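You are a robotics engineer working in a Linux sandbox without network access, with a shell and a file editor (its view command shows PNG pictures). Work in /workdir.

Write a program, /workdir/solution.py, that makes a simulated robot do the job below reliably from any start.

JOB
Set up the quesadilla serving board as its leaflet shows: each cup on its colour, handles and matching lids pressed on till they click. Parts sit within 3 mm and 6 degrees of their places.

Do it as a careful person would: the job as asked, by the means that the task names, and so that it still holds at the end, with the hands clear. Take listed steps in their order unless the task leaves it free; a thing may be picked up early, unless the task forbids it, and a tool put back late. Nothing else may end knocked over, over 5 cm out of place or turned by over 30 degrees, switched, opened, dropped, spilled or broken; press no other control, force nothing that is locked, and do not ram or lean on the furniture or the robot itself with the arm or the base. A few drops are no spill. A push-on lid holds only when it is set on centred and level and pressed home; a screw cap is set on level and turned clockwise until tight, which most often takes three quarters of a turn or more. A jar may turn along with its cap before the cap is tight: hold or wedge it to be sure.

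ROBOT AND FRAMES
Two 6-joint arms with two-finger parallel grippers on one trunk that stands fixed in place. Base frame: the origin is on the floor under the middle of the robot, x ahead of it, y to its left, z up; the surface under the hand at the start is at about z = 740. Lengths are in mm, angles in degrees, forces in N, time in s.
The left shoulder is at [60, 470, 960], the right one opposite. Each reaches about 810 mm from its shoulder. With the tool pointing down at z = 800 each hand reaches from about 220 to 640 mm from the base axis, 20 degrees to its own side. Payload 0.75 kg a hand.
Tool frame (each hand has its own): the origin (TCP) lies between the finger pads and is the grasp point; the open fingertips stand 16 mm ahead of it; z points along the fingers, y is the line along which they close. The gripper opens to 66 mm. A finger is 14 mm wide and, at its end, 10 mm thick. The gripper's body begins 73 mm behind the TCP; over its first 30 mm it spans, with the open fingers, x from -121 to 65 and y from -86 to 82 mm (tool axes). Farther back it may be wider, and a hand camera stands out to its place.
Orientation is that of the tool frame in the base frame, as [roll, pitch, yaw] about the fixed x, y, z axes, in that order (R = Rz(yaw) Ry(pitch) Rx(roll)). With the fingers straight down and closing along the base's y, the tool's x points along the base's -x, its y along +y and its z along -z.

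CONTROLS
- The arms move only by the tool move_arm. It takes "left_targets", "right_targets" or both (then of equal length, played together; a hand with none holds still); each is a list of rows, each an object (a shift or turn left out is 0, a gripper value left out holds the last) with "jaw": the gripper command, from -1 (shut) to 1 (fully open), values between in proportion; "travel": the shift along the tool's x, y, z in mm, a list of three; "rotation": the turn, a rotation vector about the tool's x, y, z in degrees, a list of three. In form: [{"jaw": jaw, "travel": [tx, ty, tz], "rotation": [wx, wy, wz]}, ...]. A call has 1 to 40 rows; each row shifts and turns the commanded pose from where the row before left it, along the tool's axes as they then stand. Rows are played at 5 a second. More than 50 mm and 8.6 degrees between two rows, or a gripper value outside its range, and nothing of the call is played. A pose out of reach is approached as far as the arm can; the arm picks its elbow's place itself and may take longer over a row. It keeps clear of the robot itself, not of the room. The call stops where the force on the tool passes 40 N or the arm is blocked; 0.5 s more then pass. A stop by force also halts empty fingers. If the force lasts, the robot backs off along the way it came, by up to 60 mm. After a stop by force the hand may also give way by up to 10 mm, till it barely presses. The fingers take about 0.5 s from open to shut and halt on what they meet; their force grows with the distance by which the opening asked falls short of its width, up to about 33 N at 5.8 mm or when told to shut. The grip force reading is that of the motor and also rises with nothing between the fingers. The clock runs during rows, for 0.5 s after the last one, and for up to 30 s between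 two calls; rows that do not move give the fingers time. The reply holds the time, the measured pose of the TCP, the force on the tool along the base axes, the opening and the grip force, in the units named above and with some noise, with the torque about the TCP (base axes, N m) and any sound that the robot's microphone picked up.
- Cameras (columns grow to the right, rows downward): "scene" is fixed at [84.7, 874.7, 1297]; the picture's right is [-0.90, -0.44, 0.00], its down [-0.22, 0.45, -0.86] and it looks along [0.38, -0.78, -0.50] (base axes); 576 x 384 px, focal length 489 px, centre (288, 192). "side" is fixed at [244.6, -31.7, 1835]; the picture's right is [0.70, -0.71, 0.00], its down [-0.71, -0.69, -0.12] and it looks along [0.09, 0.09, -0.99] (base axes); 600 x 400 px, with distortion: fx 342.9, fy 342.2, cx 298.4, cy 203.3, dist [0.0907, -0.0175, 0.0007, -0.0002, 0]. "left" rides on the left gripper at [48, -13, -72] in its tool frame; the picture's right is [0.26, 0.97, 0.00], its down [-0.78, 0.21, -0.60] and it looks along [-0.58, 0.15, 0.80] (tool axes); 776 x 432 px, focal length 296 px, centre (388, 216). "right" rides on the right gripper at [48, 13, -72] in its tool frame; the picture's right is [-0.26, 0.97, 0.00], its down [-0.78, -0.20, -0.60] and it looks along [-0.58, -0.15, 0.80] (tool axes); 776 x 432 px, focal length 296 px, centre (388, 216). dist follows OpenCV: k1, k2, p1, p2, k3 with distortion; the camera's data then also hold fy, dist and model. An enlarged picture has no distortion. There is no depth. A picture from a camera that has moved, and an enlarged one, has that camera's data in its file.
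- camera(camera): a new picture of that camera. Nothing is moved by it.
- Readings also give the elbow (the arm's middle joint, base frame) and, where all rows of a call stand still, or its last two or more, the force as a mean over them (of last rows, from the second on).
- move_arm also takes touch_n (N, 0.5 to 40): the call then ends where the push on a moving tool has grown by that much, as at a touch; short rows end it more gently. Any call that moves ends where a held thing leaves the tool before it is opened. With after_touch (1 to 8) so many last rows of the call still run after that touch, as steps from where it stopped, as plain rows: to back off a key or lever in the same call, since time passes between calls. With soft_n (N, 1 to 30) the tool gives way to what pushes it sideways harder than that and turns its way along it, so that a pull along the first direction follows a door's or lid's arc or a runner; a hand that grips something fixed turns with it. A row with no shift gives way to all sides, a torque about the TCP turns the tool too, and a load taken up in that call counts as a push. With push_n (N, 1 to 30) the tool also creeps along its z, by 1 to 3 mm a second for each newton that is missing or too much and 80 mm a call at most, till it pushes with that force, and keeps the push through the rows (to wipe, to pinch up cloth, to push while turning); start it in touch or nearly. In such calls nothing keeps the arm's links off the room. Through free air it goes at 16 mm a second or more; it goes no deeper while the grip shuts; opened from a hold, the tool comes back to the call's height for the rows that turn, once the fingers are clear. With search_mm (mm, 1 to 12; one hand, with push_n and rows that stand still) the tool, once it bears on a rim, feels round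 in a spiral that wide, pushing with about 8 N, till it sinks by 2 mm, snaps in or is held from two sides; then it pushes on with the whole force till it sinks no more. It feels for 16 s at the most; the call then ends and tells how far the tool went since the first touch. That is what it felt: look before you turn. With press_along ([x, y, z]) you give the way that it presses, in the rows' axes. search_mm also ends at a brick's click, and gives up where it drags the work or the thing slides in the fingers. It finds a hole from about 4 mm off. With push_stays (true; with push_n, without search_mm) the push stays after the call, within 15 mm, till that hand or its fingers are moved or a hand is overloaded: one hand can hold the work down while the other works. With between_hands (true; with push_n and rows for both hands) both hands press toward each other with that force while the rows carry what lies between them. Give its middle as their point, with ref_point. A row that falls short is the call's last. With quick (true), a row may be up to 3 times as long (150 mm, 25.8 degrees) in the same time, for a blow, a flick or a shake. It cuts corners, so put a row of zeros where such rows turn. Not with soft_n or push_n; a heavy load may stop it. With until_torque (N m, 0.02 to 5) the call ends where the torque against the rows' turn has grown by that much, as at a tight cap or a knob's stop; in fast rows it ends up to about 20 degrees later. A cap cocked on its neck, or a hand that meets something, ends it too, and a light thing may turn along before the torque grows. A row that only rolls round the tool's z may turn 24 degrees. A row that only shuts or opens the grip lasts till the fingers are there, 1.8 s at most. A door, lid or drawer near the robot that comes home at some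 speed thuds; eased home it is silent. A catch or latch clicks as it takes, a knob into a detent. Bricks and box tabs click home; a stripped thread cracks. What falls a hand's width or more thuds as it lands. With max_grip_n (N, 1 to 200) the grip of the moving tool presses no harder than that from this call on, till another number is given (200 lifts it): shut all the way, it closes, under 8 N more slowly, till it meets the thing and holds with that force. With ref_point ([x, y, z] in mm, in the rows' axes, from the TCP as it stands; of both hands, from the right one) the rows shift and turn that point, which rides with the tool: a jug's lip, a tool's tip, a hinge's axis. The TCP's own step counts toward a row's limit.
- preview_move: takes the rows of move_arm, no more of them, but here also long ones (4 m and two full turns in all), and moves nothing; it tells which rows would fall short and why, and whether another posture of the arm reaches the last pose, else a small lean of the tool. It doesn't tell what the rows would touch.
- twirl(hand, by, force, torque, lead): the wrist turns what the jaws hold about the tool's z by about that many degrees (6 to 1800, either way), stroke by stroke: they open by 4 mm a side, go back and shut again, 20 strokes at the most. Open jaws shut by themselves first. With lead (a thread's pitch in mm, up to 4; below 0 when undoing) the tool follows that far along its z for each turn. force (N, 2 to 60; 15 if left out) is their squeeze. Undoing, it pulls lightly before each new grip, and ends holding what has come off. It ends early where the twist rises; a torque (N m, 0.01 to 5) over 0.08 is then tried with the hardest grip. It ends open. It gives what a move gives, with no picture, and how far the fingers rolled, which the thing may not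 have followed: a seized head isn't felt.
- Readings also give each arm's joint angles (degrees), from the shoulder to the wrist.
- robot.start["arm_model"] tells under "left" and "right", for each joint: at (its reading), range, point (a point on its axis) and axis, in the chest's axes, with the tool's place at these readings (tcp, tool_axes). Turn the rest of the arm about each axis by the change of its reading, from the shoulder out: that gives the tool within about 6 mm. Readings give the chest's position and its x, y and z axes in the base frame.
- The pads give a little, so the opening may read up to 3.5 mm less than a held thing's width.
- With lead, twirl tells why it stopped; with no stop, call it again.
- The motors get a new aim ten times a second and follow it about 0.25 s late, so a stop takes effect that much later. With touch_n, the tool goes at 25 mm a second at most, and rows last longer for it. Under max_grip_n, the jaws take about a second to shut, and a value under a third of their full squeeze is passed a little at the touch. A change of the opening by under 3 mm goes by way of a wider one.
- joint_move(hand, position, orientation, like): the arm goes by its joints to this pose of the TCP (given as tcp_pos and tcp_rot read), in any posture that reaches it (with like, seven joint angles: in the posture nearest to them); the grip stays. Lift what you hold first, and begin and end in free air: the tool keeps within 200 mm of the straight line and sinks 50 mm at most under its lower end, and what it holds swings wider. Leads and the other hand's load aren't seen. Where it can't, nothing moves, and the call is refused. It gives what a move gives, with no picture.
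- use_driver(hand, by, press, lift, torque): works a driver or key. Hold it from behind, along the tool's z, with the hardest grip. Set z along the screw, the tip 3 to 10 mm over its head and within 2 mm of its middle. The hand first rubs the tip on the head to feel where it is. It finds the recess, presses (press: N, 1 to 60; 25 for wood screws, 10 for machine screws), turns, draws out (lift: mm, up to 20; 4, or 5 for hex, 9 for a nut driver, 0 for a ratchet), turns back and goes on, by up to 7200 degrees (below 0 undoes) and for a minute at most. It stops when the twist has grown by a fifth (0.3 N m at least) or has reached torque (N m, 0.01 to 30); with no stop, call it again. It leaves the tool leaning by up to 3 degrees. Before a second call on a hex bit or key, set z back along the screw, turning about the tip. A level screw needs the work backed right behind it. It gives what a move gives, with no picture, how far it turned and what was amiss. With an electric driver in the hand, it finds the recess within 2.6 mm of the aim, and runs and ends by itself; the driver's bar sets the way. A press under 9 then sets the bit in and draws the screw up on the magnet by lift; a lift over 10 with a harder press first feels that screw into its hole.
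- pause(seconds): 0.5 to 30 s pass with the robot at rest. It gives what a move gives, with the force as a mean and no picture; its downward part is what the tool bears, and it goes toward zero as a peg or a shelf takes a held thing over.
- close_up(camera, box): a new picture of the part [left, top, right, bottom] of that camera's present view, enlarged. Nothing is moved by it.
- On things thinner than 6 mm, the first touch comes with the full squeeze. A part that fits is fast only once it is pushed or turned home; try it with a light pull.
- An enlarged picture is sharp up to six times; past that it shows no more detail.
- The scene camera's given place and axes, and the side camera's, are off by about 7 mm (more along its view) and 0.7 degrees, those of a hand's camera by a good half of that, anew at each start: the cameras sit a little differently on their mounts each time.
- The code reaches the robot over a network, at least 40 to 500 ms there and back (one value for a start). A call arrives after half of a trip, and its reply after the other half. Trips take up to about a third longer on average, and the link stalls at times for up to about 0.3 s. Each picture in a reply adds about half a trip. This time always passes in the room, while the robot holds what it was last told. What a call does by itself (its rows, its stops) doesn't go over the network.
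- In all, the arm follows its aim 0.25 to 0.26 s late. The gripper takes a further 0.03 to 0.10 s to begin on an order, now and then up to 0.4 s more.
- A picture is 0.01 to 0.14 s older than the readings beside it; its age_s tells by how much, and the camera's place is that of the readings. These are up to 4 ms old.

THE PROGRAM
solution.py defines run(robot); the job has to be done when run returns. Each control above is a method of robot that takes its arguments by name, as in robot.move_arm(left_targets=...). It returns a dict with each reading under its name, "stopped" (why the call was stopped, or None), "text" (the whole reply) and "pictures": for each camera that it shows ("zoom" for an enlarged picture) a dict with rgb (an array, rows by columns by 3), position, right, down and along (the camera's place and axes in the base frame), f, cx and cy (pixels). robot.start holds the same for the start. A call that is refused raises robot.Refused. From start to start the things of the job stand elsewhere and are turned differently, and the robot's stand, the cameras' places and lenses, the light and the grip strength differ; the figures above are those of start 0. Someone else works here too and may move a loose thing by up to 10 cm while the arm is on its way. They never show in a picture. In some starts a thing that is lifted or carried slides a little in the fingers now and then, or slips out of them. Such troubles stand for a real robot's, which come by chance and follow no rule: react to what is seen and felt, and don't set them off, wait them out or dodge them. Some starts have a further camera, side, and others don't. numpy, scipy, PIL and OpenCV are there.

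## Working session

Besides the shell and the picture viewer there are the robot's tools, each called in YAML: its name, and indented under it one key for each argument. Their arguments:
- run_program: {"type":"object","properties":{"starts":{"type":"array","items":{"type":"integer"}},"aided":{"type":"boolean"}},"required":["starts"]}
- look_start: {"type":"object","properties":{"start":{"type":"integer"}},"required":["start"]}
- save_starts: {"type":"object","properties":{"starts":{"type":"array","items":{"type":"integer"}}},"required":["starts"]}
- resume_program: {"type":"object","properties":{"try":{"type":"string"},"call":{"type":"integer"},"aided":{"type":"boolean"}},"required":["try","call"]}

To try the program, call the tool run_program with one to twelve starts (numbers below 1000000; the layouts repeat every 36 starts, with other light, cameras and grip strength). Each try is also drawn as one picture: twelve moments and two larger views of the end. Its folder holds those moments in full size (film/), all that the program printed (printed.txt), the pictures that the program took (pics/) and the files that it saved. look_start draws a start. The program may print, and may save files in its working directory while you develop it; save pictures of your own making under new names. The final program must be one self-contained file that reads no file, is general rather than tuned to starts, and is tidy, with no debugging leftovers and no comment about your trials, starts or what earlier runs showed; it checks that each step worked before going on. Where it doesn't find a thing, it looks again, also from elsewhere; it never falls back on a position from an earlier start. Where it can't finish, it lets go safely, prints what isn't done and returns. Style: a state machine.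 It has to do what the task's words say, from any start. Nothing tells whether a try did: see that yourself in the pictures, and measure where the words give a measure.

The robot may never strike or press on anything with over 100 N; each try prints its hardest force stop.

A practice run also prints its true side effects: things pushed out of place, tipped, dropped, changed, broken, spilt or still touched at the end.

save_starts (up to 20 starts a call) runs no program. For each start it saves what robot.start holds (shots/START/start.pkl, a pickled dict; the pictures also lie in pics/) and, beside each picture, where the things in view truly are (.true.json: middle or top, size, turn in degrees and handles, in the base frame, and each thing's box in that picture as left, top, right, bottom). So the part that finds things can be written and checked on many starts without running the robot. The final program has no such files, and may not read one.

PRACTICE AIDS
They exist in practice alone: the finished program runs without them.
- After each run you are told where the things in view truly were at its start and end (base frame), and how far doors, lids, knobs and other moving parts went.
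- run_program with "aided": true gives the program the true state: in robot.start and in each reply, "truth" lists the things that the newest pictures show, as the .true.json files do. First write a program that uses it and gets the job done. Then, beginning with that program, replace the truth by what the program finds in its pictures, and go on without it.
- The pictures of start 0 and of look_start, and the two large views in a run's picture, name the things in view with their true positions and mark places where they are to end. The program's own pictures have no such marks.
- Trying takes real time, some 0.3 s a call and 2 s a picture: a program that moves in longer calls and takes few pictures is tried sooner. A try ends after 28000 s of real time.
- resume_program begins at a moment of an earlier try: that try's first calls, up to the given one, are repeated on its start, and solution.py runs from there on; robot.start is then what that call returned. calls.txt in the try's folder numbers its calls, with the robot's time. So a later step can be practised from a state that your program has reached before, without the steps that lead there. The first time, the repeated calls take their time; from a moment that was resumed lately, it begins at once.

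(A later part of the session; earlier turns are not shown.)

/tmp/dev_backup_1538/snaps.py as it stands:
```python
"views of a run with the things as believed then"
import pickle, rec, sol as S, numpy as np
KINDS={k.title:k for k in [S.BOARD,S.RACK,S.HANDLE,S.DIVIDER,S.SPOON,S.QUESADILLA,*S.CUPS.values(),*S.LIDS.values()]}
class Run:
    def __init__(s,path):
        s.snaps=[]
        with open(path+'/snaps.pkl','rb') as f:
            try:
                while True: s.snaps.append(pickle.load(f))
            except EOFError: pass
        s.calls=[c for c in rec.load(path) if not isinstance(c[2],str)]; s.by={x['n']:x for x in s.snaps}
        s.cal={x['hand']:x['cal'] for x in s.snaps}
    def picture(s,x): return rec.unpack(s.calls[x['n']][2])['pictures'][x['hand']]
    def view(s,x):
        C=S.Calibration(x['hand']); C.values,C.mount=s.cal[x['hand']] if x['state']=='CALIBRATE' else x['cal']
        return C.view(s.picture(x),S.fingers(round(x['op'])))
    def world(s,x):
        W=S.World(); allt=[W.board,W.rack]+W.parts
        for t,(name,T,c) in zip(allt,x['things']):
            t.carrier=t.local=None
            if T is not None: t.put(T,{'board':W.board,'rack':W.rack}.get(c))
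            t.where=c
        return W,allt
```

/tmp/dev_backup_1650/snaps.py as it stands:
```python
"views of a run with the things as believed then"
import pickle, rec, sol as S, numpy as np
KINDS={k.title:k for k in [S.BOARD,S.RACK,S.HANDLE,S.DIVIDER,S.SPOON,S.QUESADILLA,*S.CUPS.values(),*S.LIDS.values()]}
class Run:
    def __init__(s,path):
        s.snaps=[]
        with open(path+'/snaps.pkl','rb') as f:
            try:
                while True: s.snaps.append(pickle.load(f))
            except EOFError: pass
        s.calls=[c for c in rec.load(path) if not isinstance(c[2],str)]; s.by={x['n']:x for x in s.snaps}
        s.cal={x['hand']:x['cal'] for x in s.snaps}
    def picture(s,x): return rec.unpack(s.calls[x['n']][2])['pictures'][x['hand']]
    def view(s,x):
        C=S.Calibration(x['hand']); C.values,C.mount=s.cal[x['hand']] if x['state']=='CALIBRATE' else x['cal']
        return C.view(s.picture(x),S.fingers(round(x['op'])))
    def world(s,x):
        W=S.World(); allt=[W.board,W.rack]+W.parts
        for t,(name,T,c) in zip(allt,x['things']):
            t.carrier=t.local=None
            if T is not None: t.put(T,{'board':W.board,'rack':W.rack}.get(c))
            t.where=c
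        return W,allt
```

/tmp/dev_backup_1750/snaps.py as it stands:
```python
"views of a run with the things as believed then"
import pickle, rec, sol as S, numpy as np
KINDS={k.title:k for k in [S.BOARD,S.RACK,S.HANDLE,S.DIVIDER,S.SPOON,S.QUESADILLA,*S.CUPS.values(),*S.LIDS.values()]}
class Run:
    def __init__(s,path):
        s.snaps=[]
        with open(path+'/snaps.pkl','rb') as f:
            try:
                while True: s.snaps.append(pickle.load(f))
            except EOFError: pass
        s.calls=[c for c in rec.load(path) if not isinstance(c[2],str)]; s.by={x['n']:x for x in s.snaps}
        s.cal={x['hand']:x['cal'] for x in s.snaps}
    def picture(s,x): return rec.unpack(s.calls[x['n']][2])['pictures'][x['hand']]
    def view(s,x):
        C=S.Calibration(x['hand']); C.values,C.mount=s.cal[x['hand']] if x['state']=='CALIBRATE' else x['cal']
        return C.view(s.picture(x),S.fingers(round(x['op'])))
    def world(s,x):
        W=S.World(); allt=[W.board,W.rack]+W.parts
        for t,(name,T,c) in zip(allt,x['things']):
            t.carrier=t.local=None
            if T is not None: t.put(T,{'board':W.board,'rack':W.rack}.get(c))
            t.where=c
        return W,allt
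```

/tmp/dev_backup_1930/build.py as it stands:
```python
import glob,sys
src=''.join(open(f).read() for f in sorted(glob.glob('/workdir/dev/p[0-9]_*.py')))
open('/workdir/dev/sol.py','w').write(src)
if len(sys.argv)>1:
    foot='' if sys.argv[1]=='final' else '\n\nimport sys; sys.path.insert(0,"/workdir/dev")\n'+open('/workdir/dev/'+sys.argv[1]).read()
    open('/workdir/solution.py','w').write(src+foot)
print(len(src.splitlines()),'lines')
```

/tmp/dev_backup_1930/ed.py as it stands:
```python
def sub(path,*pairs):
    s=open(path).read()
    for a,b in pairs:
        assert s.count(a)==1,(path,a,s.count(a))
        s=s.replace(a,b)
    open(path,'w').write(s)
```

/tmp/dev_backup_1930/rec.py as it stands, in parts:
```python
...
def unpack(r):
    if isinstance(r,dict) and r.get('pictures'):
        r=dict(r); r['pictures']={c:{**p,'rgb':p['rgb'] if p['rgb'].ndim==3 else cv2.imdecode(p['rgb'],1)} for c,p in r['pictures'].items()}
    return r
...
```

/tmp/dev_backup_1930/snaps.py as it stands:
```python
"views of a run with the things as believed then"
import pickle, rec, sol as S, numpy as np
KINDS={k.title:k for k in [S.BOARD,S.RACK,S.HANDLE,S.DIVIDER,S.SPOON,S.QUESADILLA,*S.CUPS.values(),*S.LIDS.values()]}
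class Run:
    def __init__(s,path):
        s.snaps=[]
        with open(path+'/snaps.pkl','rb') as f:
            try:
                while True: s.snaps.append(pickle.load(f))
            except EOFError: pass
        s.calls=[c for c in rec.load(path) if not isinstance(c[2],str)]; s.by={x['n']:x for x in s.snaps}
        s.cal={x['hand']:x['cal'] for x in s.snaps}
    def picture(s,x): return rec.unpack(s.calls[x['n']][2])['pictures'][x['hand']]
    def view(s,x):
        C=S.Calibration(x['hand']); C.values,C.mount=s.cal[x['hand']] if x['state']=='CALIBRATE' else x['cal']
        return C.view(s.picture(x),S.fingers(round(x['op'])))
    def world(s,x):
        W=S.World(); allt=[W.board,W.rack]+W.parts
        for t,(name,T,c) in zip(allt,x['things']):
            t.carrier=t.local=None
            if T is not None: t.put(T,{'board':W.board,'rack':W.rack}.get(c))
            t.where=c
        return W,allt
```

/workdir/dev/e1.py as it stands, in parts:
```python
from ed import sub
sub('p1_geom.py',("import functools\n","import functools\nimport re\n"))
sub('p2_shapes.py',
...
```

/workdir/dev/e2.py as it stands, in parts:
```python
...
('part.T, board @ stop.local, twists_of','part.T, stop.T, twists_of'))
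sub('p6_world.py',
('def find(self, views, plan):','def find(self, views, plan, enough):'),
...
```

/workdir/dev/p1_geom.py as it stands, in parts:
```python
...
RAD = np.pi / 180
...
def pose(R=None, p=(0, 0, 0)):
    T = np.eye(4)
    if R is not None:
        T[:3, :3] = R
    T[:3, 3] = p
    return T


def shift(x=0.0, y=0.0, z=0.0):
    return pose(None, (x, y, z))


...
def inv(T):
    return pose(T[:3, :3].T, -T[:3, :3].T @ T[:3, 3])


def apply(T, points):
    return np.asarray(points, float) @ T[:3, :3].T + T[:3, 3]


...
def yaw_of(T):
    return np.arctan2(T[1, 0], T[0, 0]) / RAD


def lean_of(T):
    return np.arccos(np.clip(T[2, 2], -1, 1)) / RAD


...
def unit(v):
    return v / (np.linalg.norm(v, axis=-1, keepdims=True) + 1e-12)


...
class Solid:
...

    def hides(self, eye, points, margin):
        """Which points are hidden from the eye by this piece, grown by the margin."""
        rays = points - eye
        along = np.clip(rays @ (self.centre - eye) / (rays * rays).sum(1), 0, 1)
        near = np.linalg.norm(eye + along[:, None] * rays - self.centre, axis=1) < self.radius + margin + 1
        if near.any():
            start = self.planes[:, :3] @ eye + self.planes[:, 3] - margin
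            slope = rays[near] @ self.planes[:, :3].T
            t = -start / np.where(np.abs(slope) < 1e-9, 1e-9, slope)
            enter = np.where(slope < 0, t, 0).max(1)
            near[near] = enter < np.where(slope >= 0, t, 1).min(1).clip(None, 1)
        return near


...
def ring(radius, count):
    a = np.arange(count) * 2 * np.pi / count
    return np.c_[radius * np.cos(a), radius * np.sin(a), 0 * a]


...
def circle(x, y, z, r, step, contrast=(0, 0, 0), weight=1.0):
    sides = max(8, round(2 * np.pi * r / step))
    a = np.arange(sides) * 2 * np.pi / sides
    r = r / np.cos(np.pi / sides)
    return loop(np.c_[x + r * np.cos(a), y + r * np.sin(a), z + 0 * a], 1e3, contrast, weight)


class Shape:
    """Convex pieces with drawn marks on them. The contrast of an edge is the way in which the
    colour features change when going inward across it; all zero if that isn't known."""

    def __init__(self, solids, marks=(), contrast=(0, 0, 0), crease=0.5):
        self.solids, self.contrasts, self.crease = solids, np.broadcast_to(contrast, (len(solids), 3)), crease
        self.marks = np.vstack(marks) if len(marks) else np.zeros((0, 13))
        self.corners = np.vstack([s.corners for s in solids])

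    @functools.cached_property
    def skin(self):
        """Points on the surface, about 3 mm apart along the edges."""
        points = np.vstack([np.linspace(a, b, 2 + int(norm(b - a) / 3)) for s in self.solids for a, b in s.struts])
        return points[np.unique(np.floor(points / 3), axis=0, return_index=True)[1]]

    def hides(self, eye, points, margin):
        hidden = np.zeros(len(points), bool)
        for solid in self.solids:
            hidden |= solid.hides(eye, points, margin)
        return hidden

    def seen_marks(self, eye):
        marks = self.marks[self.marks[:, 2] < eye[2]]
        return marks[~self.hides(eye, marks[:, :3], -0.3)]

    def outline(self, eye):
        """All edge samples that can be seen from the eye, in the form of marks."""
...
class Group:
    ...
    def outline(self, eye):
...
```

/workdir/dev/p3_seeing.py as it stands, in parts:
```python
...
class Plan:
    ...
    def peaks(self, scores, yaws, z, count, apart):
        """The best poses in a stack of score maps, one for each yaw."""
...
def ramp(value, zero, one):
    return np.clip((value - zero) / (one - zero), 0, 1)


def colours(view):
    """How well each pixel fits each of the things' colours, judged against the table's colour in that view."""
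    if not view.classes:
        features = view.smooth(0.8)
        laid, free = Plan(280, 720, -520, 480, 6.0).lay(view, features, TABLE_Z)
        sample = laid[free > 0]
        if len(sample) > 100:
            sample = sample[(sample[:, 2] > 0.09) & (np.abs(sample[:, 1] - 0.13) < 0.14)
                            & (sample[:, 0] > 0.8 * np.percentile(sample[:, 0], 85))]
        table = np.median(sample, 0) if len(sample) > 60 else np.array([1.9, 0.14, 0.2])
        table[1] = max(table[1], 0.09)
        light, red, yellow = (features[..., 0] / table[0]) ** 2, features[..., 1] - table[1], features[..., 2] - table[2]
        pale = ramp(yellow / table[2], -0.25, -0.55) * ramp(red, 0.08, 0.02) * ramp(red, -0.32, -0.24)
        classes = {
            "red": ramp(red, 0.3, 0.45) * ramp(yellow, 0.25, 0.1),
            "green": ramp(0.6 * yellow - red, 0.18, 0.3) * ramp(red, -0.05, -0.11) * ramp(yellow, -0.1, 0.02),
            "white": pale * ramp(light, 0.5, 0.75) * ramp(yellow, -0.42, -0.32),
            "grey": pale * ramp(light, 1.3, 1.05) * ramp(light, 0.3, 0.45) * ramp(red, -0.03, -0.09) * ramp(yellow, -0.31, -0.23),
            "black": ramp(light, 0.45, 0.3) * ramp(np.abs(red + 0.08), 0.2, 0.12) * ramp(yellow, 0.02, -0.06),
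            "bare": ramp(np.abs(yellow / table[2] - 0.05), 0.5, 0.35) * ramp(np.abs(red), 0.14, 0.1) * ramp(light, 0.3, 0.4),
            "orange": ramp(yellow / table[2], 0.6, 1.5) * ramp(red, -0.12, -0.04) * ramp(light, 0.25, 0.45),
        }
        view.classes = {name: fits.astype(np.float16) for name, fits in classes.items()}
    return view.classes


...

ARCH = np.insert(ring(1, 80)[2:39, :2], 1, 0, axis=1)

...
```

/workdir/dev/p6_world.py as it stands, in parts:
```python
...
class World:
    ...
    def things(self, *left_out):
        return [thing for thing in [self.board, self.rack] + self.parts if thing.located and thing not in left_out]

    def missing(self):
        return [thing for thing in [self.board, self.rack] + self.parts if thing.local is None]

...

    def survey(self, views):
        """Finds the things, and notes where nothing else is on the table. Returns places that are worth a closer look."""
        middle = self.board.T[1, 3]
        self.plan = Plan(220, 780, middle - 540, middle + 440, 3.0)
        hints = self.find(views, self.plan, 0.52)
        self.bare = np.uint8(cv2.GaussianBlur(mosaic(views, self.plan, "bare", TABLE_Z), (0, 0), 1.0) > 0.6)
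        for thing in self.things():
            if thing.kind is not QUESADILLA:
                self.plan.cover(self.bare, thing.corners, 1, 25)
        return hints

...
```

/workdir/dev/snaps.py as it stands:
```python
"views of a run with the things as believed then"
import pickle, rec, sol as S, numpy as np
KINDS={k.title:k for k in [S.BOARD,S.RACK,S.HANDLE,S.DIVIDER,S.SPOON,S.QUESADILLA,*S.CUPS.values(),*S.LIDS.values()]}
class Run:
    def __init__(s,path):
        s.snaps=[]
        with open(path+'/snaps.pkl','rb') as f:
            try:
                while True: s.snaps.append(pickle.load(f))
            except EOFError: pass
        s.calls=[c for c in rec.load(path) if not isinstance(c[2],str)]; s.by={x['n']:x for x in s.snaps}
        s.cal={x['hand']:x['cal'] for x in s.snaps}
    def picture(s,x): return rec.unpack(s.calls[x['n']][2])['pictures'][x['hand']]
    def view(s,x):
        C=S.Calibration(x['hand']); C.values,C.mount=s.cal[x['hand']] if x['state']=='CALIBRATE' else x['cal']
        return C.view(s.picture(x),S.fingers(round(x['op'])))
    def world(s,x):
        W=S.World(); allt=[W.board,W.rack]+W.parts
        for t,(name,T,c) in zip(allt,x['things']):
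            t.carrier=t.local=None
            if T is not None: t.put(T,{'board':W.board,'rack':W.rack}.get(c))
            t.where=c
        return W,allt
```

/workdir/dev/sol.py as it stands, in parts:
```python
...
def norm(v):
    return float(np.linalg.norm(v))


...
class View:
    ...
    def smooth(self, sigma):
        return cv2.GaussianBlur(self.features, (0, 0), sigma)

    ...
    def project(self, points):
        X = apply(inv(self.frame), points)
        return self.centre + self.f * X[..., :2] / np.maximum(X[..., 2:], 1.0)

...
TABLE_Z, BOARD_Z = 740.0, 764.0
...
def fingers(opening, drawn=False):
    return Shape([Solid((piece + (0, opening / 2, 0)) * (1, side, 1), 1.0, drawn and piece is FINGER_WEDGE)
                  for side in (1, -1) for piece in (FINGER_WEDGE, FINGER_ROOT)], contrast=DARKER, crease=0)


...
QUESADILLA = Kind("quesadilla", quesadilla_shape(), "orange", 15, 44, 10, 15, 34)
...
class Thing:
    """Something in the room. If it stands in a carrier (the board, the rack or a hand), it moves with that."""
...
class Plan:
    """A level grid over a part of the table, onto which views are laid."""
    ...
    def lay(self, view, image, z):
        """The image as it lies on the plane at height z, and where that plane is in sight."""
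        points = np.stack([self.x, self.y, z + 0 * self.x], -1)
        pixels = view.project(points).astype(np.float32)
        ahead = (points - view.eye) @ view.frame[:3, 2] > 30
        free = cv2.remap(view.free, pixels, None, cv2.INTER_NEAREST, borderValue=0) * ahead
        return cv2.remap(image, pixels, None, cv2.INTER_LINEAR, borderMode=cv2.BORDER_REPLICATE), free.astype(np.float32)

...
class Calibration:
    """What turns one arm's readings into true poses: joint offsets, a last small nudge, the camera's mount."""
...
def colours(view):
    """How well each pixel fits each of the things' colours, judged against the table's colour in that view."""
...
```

```bash
cd /workdir/dev; cat > fds.py <<'E'
"data set of fallen parts: five views each, the world as known, the truth"
import snaps,glob,re,ast,pickle,numpy as np,sol as S,cv2,os
os.makedirs('/tmp/fds',exist_ok=True)
for d in sorted(glob.glob('/workdir/runs/023_*')):
    R=snaps.Run(d); fell=None
    for l in open(d+'/log.txt'):
        n=l.split()[0]
        if ' FELL ' in l: fell=(int(n),ast.literal_eval(l.split(' FELL ')[1]))
        if ' SCANNED' in l:
            xs=[x for x in R.snaps if fell[0]<x['n']<=int(n)]; t=fell[1][0]
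            pickle.dump(dict(truth=fell[1],xs=xs,pics=[R.calls[x['n']][2] for x in xs]),open('/tmp/fds/%s_%s'%(d[-2:],n),'wb'))
E
python fds.py; cat > fl.py <<'E'
import pickle,rec,sol as S,snaps,numpy as np,cv2
def load(n):
    D=pickle.load(open('/tmp/fds/'+n,'rb')); V=[]
    for x,p in zip(D['xs'],D['pics']):
        C=S.Calibration(x['hand']); C.values,C.mount=x['cal']; pic=rec.unpack(p)['pictures'][x['hand']]
        v=C.view(pic,S.fingers(round(x['op']))); v.rgb=pic['rgb']; V.append(v)
    W,allt=snaps.Run.world(None,D['xs'][-1])
    return D['truth'],V,W,allt
def crop(v,p,half=75,size=200,im=None):
    c=v.project(np.array(p,float)); r=half*v.f/S.norm(v.eye-p); M=np.array([[size/2/r,0,size/2-c[0]*size/2/r],[0,size/2/r,size/2-c[1]*size/2/r]])
    return cv2.warpAffine(v.rgb[...,::-1].copy() if im is None else im,M,(size,size),flags=cv2.INTER_CUBIC),M
E
python - <<'E'
import fl,numpy as np,cv2,sol as S
rows=[]
for n in '44_734 45_645 46_837 46_871 49_1128 50_586 50_700 50_763'.split():
    T,V,W,_=fl.load(n); p=T[0]['centre']
    rows.append(np.hstack([fl.crop(v,p,size=180)[0] for v in V[:5]]+[fl.crop(v,p,size=180,im=cv2.cvtColor((S.colours(v)['orange']*255).astype('u1'),8))[0] for v in V[:3]]))
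cv2.imwrite('/tmp/m.png',np.vstack(rows))
E
```

```text
(no output)
```

View /tmp/m.png

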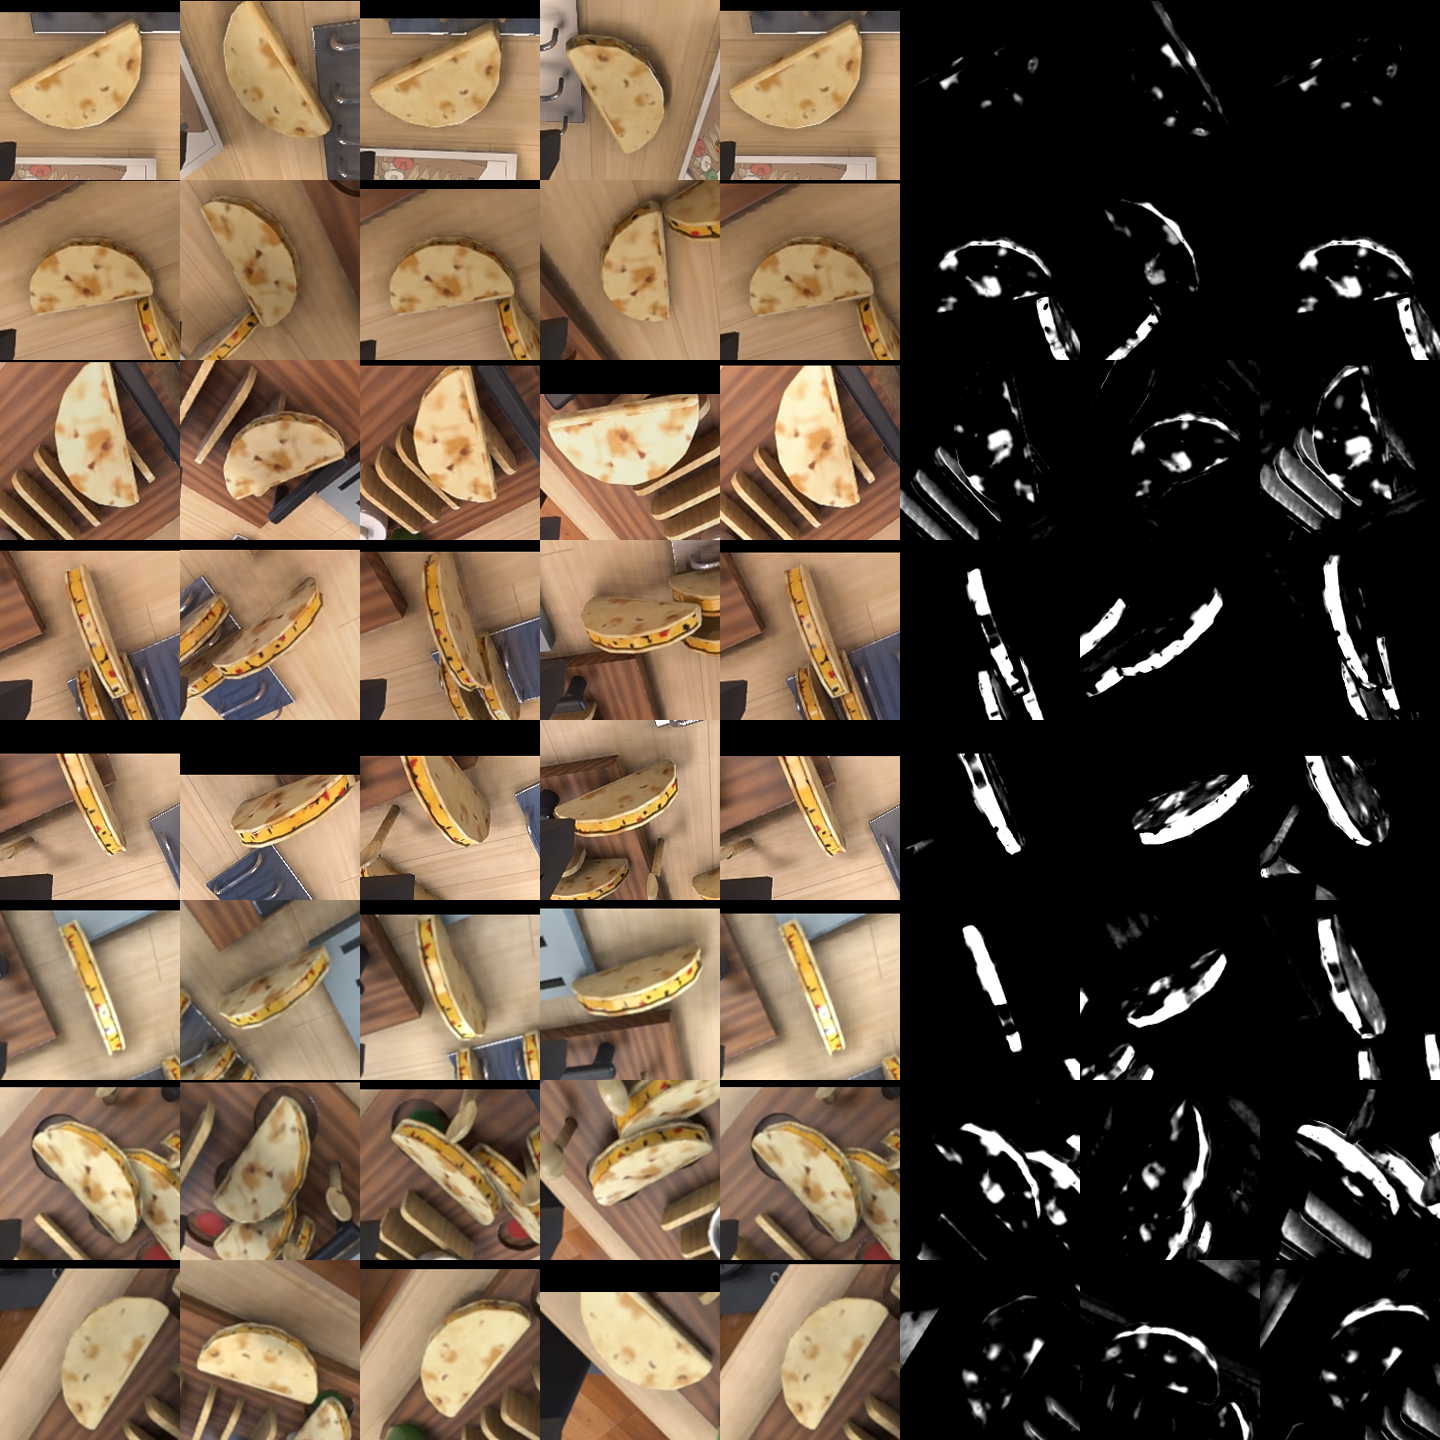

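```bash
cd /workdir/dev; python - <<'E'
import fl,numpy as np,cv2,sol as S
def feat(view):
    F=view.smooth(0.8); laid,free=S.Plan(280,720,-520,480,6.0).lay(view,F,740); s=laid[free>0]
    s=s[(s[:,2]>0.09)&(np.abs(s[:,1]-0.13)<0.14)&(s[:,0]>0.8*np.percentile(s[:,0],85))]; t=np.median(s,0)
    return F[...,1]-t[1],F[...,2]-t[2]
rows=[]
for n in '44_734 45_645 46_837 46_871 49_1128 50_700 50_763'.split():
    T,V,W,_=fl.load(n); p=T[0]['centre']; r=[]
    for v in V[:2]+V[3:4]:
        red,yel=feat(v)
        for f in (-red,yel,(yel-red)*.7): r.append(fl.crop(v,p,half=95,size=150,im=cv2.applyColorMap((np.clip(f/0.3+.5,0,1)*255).astype('u1'),cv2.COLORMAP_JET))[0])
    rows.append(np.hstack(r))
cv2.imwrite('/tmp/m.png',np.vstack(rows))
E
```

```text
(no output)
```

View /tmp/m.png

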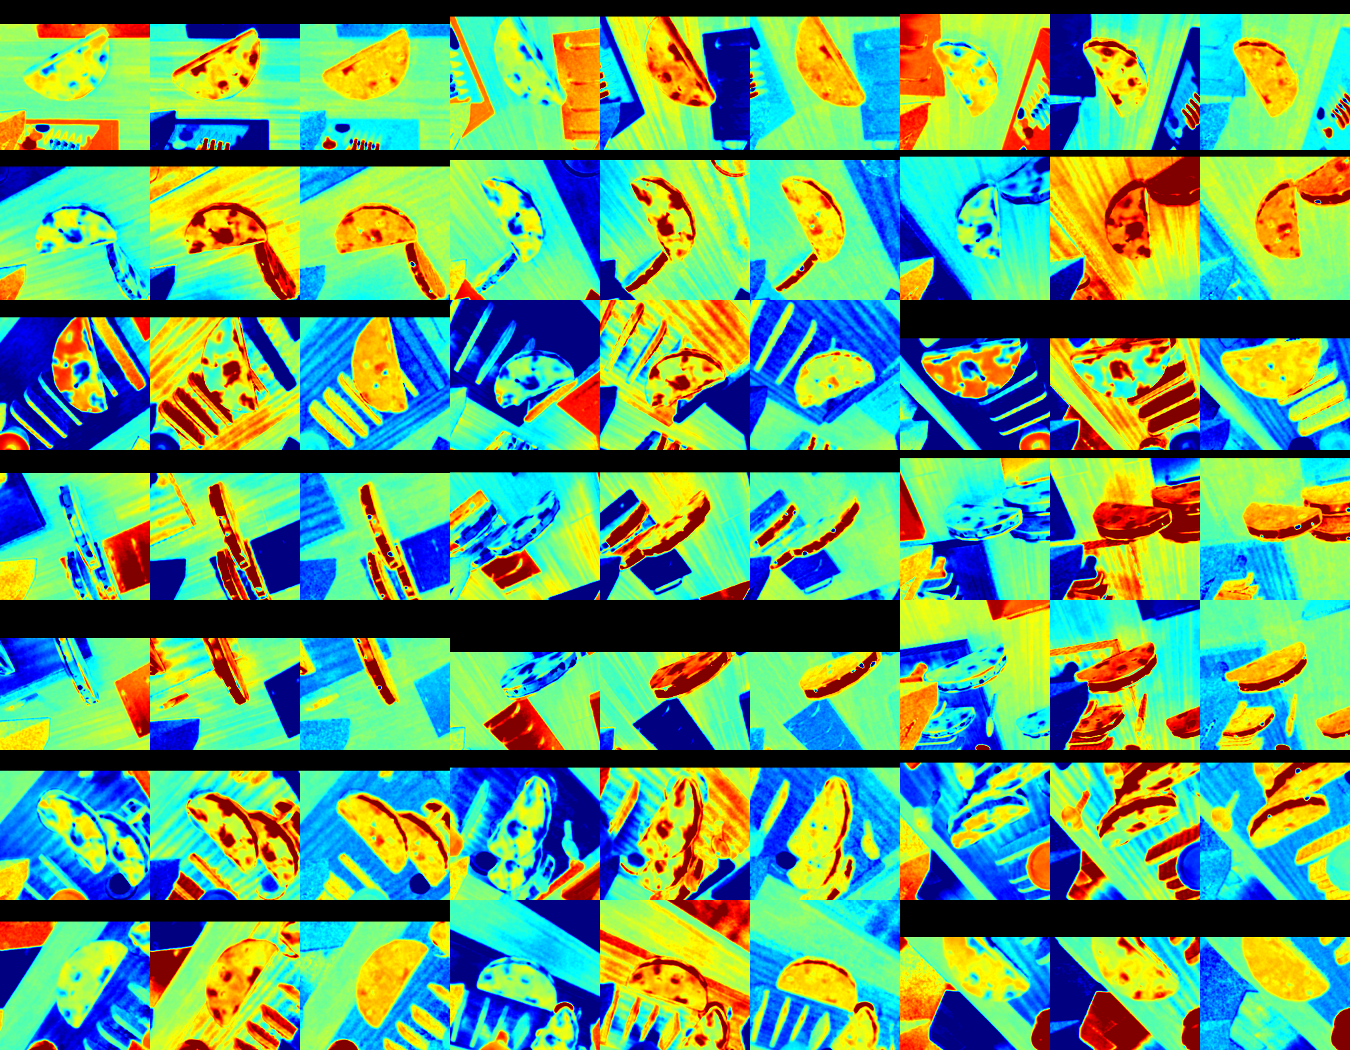

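```bash
cd /workdir/dev; cp -r /workdir/dev /tmp/dev_backup_0010; cat > e.py <<'E'
from ed import sub
sub('p3_seeing.py',
('''        table[1] = max(table[1], 0.09)
        light, red, yellow = (features[..., 0] / table[0]) ** 2, features[..., 1] - table[1], features[..., 2] - table[2]
''','''        light, yellow = (features[..., 0] / table[0]) ** 2, features[..., 2] - table[2]
        red, ochre = features[..., 1] - max(table[1], 0.09), yellow - features[..., 1] + table[1]
'''),
('''            "orange": ramp(''','''            "dough": ramp(ochre, 0.025, 0.075) * ramp(red, -0.2, -0.14) * ramp(light, 0.15, 0.25),
            "orange": ramp('''),
('''ARCH = np''','''def silhouettes(view, image, points, width):
    """For many poses of a convex shape's corners: how well its outline holds in a colour, and fills with it."""
    uv = view.project(points).astype(np.float32)
    rim = np.take_along_axis(uv, (uv @ np.float32(ring(1, 16)[:, :2].T)).argmax(1)[..., None], 1)
    side = np.roll(rim, -1, 1) - rim
    length, out = np.linalg.norm(side, axis=2), unit(side[..., ::-1] * np.float32((1, -1))) * np.float32(width)

    def mean(pixels):
        return (cv2.remap(image, pixels, None, cv2.INTER_LINEAR, borderValue=0.2) * length).sum(1) / (length.sum(1) + 1e-6)
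    contrast = sum(mean(rim + t * side - out) - mean(rim + t * side + out) for t in (0.17, 0.5, 0.83)) / 3
    return 0.65 * contrast + 0.35 * mean((rim + side / 2 + uv.mean(1, keepdims=True)) / 2)


def tumble(views, images, shape, place, rng):
    """The pose near a place, turned in any way, in which a shape's outline best fits the images of its colour."""
    corners, middle = shape.hull - shape.middle, shape.middle
    turned, centres = Rotation.from_quat(rng.normal(size=(4000, 4))), place + rng.normal(size=(4000, 3)) * (9, 9, 12)
    for blur in (6, 5, 4, 3.2, 2.6, 2.1, 1.7, 1.4, 1.2, 1.0, 1.0):
        points = corners @ turned.as_matrix().transpose(0, 2, 1) + centres[:, None]
        scores = -0.02 * np.clip(TABLE_Z - 2 - points[..., 2].min(1), 0, None)
        for view, image in zip(views, images):
            width = blur * view.f / norm(view.eye - place)
            scores += silhouettes(view, cv2.GaussianBlur(image, (0, 0), 0.7 * width), points, 0.6 * width + 1.5) / len(views)
        order = np.argsort(-scores)
        best = float(scores[order[0]]), pose(turned[order[0]].as_matrix(), centres[order[0]]) @ shift(*-middle)
        kept = np.repeat(order[:100], 12)
        spread = blur * rng.uniform(0, 1, (len(kept), 1))
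        turned = Rotation.from_rotvec(rng.normal(size=(len(kept), 3)) * spread * 2.5 * RAD) * turned[kept]
        centres = centres[kept] + rng.normal(size=(len(kept), 3)) * spread * 0.9
    return best


ARCH = np'''))
sub('p1_geom.py',
('''    def hides(self, eye, points, margin):
        hidden''','''    @functools.cached_property
    def hull(self):
        """Some of the corners, which span nearly as much as all of them."""
        ways = unit(np.random.default_rng(0).normal(size=(150, 3)))
        corners = self.corners[np.unique((ways @ self.corners.T).argmax(1))]
        return corners[np.unique(np.round(corners / 7), axis=0, return_index=True)[1]]

    def hides(self, eye, points, margin):
        hidden'''),
('''        self.corners = np.vstack([s.corners for s in solids])
''','''        self.corners = np.vstack([s.corners for s in solids])
        self.middle = (self.corners.min(0) + self.corners.max(0)) / 2
'''),
('''    @functools.cached_property
    def free(self):
        """The pixels that no blocker covers."""
        mask = np.ones(self.size[::-1], np.uint8)
        for shape, T in self.blockers:
''','''    @functools.cached_property
    def free(self):
        return self.uncovered(self.blockers)

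    def uncovered(self, shapes):
        """The pixels that none of the shapes, each at its pose, covers."""
        mask = np.ones(self.size[::-1], np.uint8)
        for shape, T in shapes:
'''))
sub('p6_world.py',
('''    def survey(self''','''    def find_fallen(self, views, plan, part):
        """The likeliest poses of a part that may lie in any way and on anything, each with its merit, best first."""
        known = [(other.kind.shape, other.T) for other in self.things(self.board, self.rack, part)]
        colour = "dough" if part.kind is QUESADILLA else part.kind.colour
        images = [np.where(view.free, colours(view)[colour] * (0.45 + 0.55 * view.uncovered(known)), 0.2).astype(np.float32)
                  for view in views]
        heights, scores = np.arange(TABLE_Z + 8, TABLE_Z + 90, 8), []
        for z in heights:
            laid = [plan.lay(view, image, z) for view, image in zip(views, images)]
            fill = np.sort([np.where(free, image, 0.3) for image, free in laid], 0)[:3].mean(0)
            scores.append(cv2.GaussianBlur(fill, (0, 0), 7 / plan.cell))
        found, rng = [], np.random.default_rng(0)
        for _, T in plan.peaks(scores, heights, 0, 4, 35):
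            score, T = tumble(views, images, part.kind.shape, np.r_[T[:2, 3], yaw_of(T) % 360 + 720], rng)
            found.append((score, T))
        return sorted(found, key=lambda item: -item[0])

    def survey(self'''))
E
python e.py; python build.py; cat > t24.py <<'E'
import fl,sys,os,time,numpy as np,cv2,sol as S,snaps,dbg,multiprocessing as mp
cv2.setNumThreads(1); np.set_printoptions(suppress=True,precision=0,linewidth=200)
N={'salsa cup':'red cup','sour cream cup':'white cup','guacamole cup':'green cup','toasted quesadilla':'quesadilla'}
def one(n):
    T,V,W,allt=fl.load(n); t=T[0]; p=np.array(t['centre']); k=snaps.KINDS[N[t['name']]]; part=next((x for x in W.missing() if x.kind is k),S.Thing(k))
    q=p+np.random.default_rng(1).uniform(-25,25,3); t0=time.time()
    F=W.find_fallen(V,S.Plan(q[0]-130,q[0]+130,q[1]-130,q[1]+130,4.),part)
    def d(P): c=S.apply(P,k.shape.corners); return (c.min(0)+c.max(0))/2-p
    print(n,k.title,'tilt',t['tilt'],'%.0fs'%(time.time()-t0),*['| %.2f %s %.0f'%(m,d(P),S.lean_of(P)) for m,P in F[:3]],flush=True)
    out=[]
    for v in (V[0],V[1],V[3]):
        im,M=fl.crop(v,p,size=150)
        if F:
            for u in v.project(S.apply(F[0][1],k.shape.outline(S.apply(S.inv(F[0][1]),v.eye))[::2,:3])): cv2.circle(im,tuple((M@np.r_[u,1]).astype(int).tolist()),0,(255,0,0),-1)
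        out.append(im)
    return np.hstack(out)
if __name__=='__main__':
    ims=mp.Pool(2).map(one,sys.argv[1:] or sorted(os.listdir('/tmp/fds')),1); ims+=[ims[0]*0]*(-len(ims)%3)
    cv2.imwrite('/tmp/m.png',np.vstack([np.hstack(ims[i:i+3]) for i in range(0,len(ims),3)]))
E
time OMP_NUM_THREADS=1 python t24.py | sort
```

```text
2023 lines
44_279 red cup tilt 180 4s | 0.65 [-3. -4.  1.] 177 | 0.12 [ -83. -105.   35.] 55 | 0.09 [-121.   52.    8.] 78
44_336 white cup tilt 0 4s | 0.83 [-3. -3.  2.] 3 | 0.78 [-2. -4. -0.] 7 | 0.68 [ 3. -7.  1.] 39
44_371 green cup tilt 180 3s | 0.75 [-4. -2.  2.] 176 | 0.09 [-130.   43.    9.] 72 | 0.09 [ -65. -114.   42.] 116
44_601 quesadilla tilt 0 2s | 0.41 [-15.  -2.   4.] 15 | 0.36 [14. -3. 16.] 131 | 0.26 [-14. -20. -23.] 92
44_734 quesadilla tilt 93 2s | 0.79 [ -9. -12.   2.] 98 | 0.79 [ -8. -12.   1.] 96 | 0.55 [ -1. -29.   2.] 91
45_271 red cup tilt 180 3s | 0.65 [-1. -8.  0.] 173 | 0.09 [-119.   49.    7.] 78 | 0.09 [ -60. -107.   45.] 118
45_418 red cup tilt 180 3s | 0.56 [-2. -4.  0.] 174 | 0.09 [-86.  38.  14.] 71 | 0.09 [-93.  36.   9.] 103
45_645 quesadilla tilt 90 2s | 0.79 [  4. -10.   2.] 82 | 0.75 [  3. -11.   1.] 84 | 0.75 [  2. -11.   4.] 77
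45_717 quesadilla tilt 0 2s | 0.51 [161. -50. -17.] 158 | 0.39 [-36.  -2.  -6.] 178 | 0.37 [-21.  -6.   1.] 91
46_837 quesadilla tilt 90 2s | 0.40 [-27.   4. -29.] 165 | 0.32 [ 22.   9. -15.] 61 | 0.09 [-118.  -39.   17.] 30
46_871 quesadilla tilt 28 2s | 0.50 [12. -1. -2.] 15 | 0.48 [-24.  -1.  -4.] 156 | 0.28 [ 56. -19. -15.] 15
46_905 quesadilla tilt 30 2s | 0.49 [11.  2. -6.] 17 | 0.49 [-24.   2.  -5.] 138 | 0.26 [ 73. -19.  -5.] 152
48_349 red cup tilt 0 3s | 0.68 [ 1.  0. -1.] 2 | 0.68 [ 0.  1. -1.] 3 | 0.50 [-0. -0. 11.] 136
48_381 green cup tilt 0 3s | 0.63 [ 1.  1. -0.] 1 | 0.57 [ 2.  1. 24.] 175 | 0.30 [102.  94. -55.] 110
48_436 white cup tilt 0 3s | 0.79 [0. 1. 3.] 4 | 0.11 [-122.   75.  -15.] 138 | 0.11 [-112.   65.   -3.] 131
49_1074 quesadilla tilt 0 3s | 0.45 [ 18.   3. -14.] 26 | 0.42 [-10.   4.  -0.] 10 | 0.32 [84. 11.  9.] 149
49_1128 quesadilla tilt 32 2s | 0.65 [-11.   4. -10.] 32 | 0.60 [9. 6. 7.] 116 | 0.38 [-54. -89.  -2.] 142
49_316 red cup tilt 81 4s | 0.68 [5. 2. 7.] 66 | 0.68 [5. 3. 8.] 66 | 0.20 [-15. -97.  -3.] 162
49_370 green cup tilt 81 4s | 0.79 [-0.  5.  3.] 81 | 0.32 [ 30.  64. -24.] 70 | 0.09 [-94.  39. -26.] 153
49_402 white cup tilt 180 4s | 0.82 [3. 3. 5.] 174 | 0.19 [ -41. -128.   62.] 50 | 0.14 [-97. -70.  12.] 79
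50_339 red cup tilt 0 4s | 0.58 [10.  2.  0.] 0 | 0.09 [-134.   48.    3.] 113 | 0.09 [ -46. -120.   27.] 124
50_448 white cup tilt 39 3s | 0.63 [8. 4. 3.] 35 | 0.62 [7. 4. 4.] 34 | 0.45 [ 23.   4. -10.] 115
50_586 quesadilla tilt 12 3s | 0.73 [ 3.  3. -3.] 14 | 0.68 [1. 3. 1.] 10 | 0.63 [9. 4. 1.] 11
50_618 quesadilla tilt 0 2s | 0.50 [ 4. -0. -5.] 20 | 0.11 [-69.  -4. -10.] 25 | 0.10 [-99. -34.   8.] 98
50_659 quesadilla tilt 0 3s | 0.63 [ 7. -0. -2.] 3 | 0.63 [ 7. -0. -2.] 3 | 0.50 [23. 53. -9.] 15
50_700 quesadilla tilt 50 2s | 0.61 [ 9. -1. -3.] 45 | 0.57 [10.  3.  0.] 48 | 0.53 [  9.   3. -18.] 94
50_763 quesadilla tilt 90 3s | 0.76 [12.  4. -1.] 86 | 0.73 [13.  3.  1.] 91 | 0.71 [11.  5.  1.] 99
52_293 green cup tilt 0 3s | 0.85 [ 2. -4.  0.] 5 | 0.56 [ 5.  1. -9.] 22 | 0.09 [-116.    3.   -4.] 114
52_325 red cup tilt 0 3s | 0.70 [ 3. -4.  1.] 1 | 0.54 [ 3. -5.  8.] 127 | 0.09 [-118.   20.   29.] 79
real	0m44.989s
user	1m24.424s
sys	0m1.477s
```

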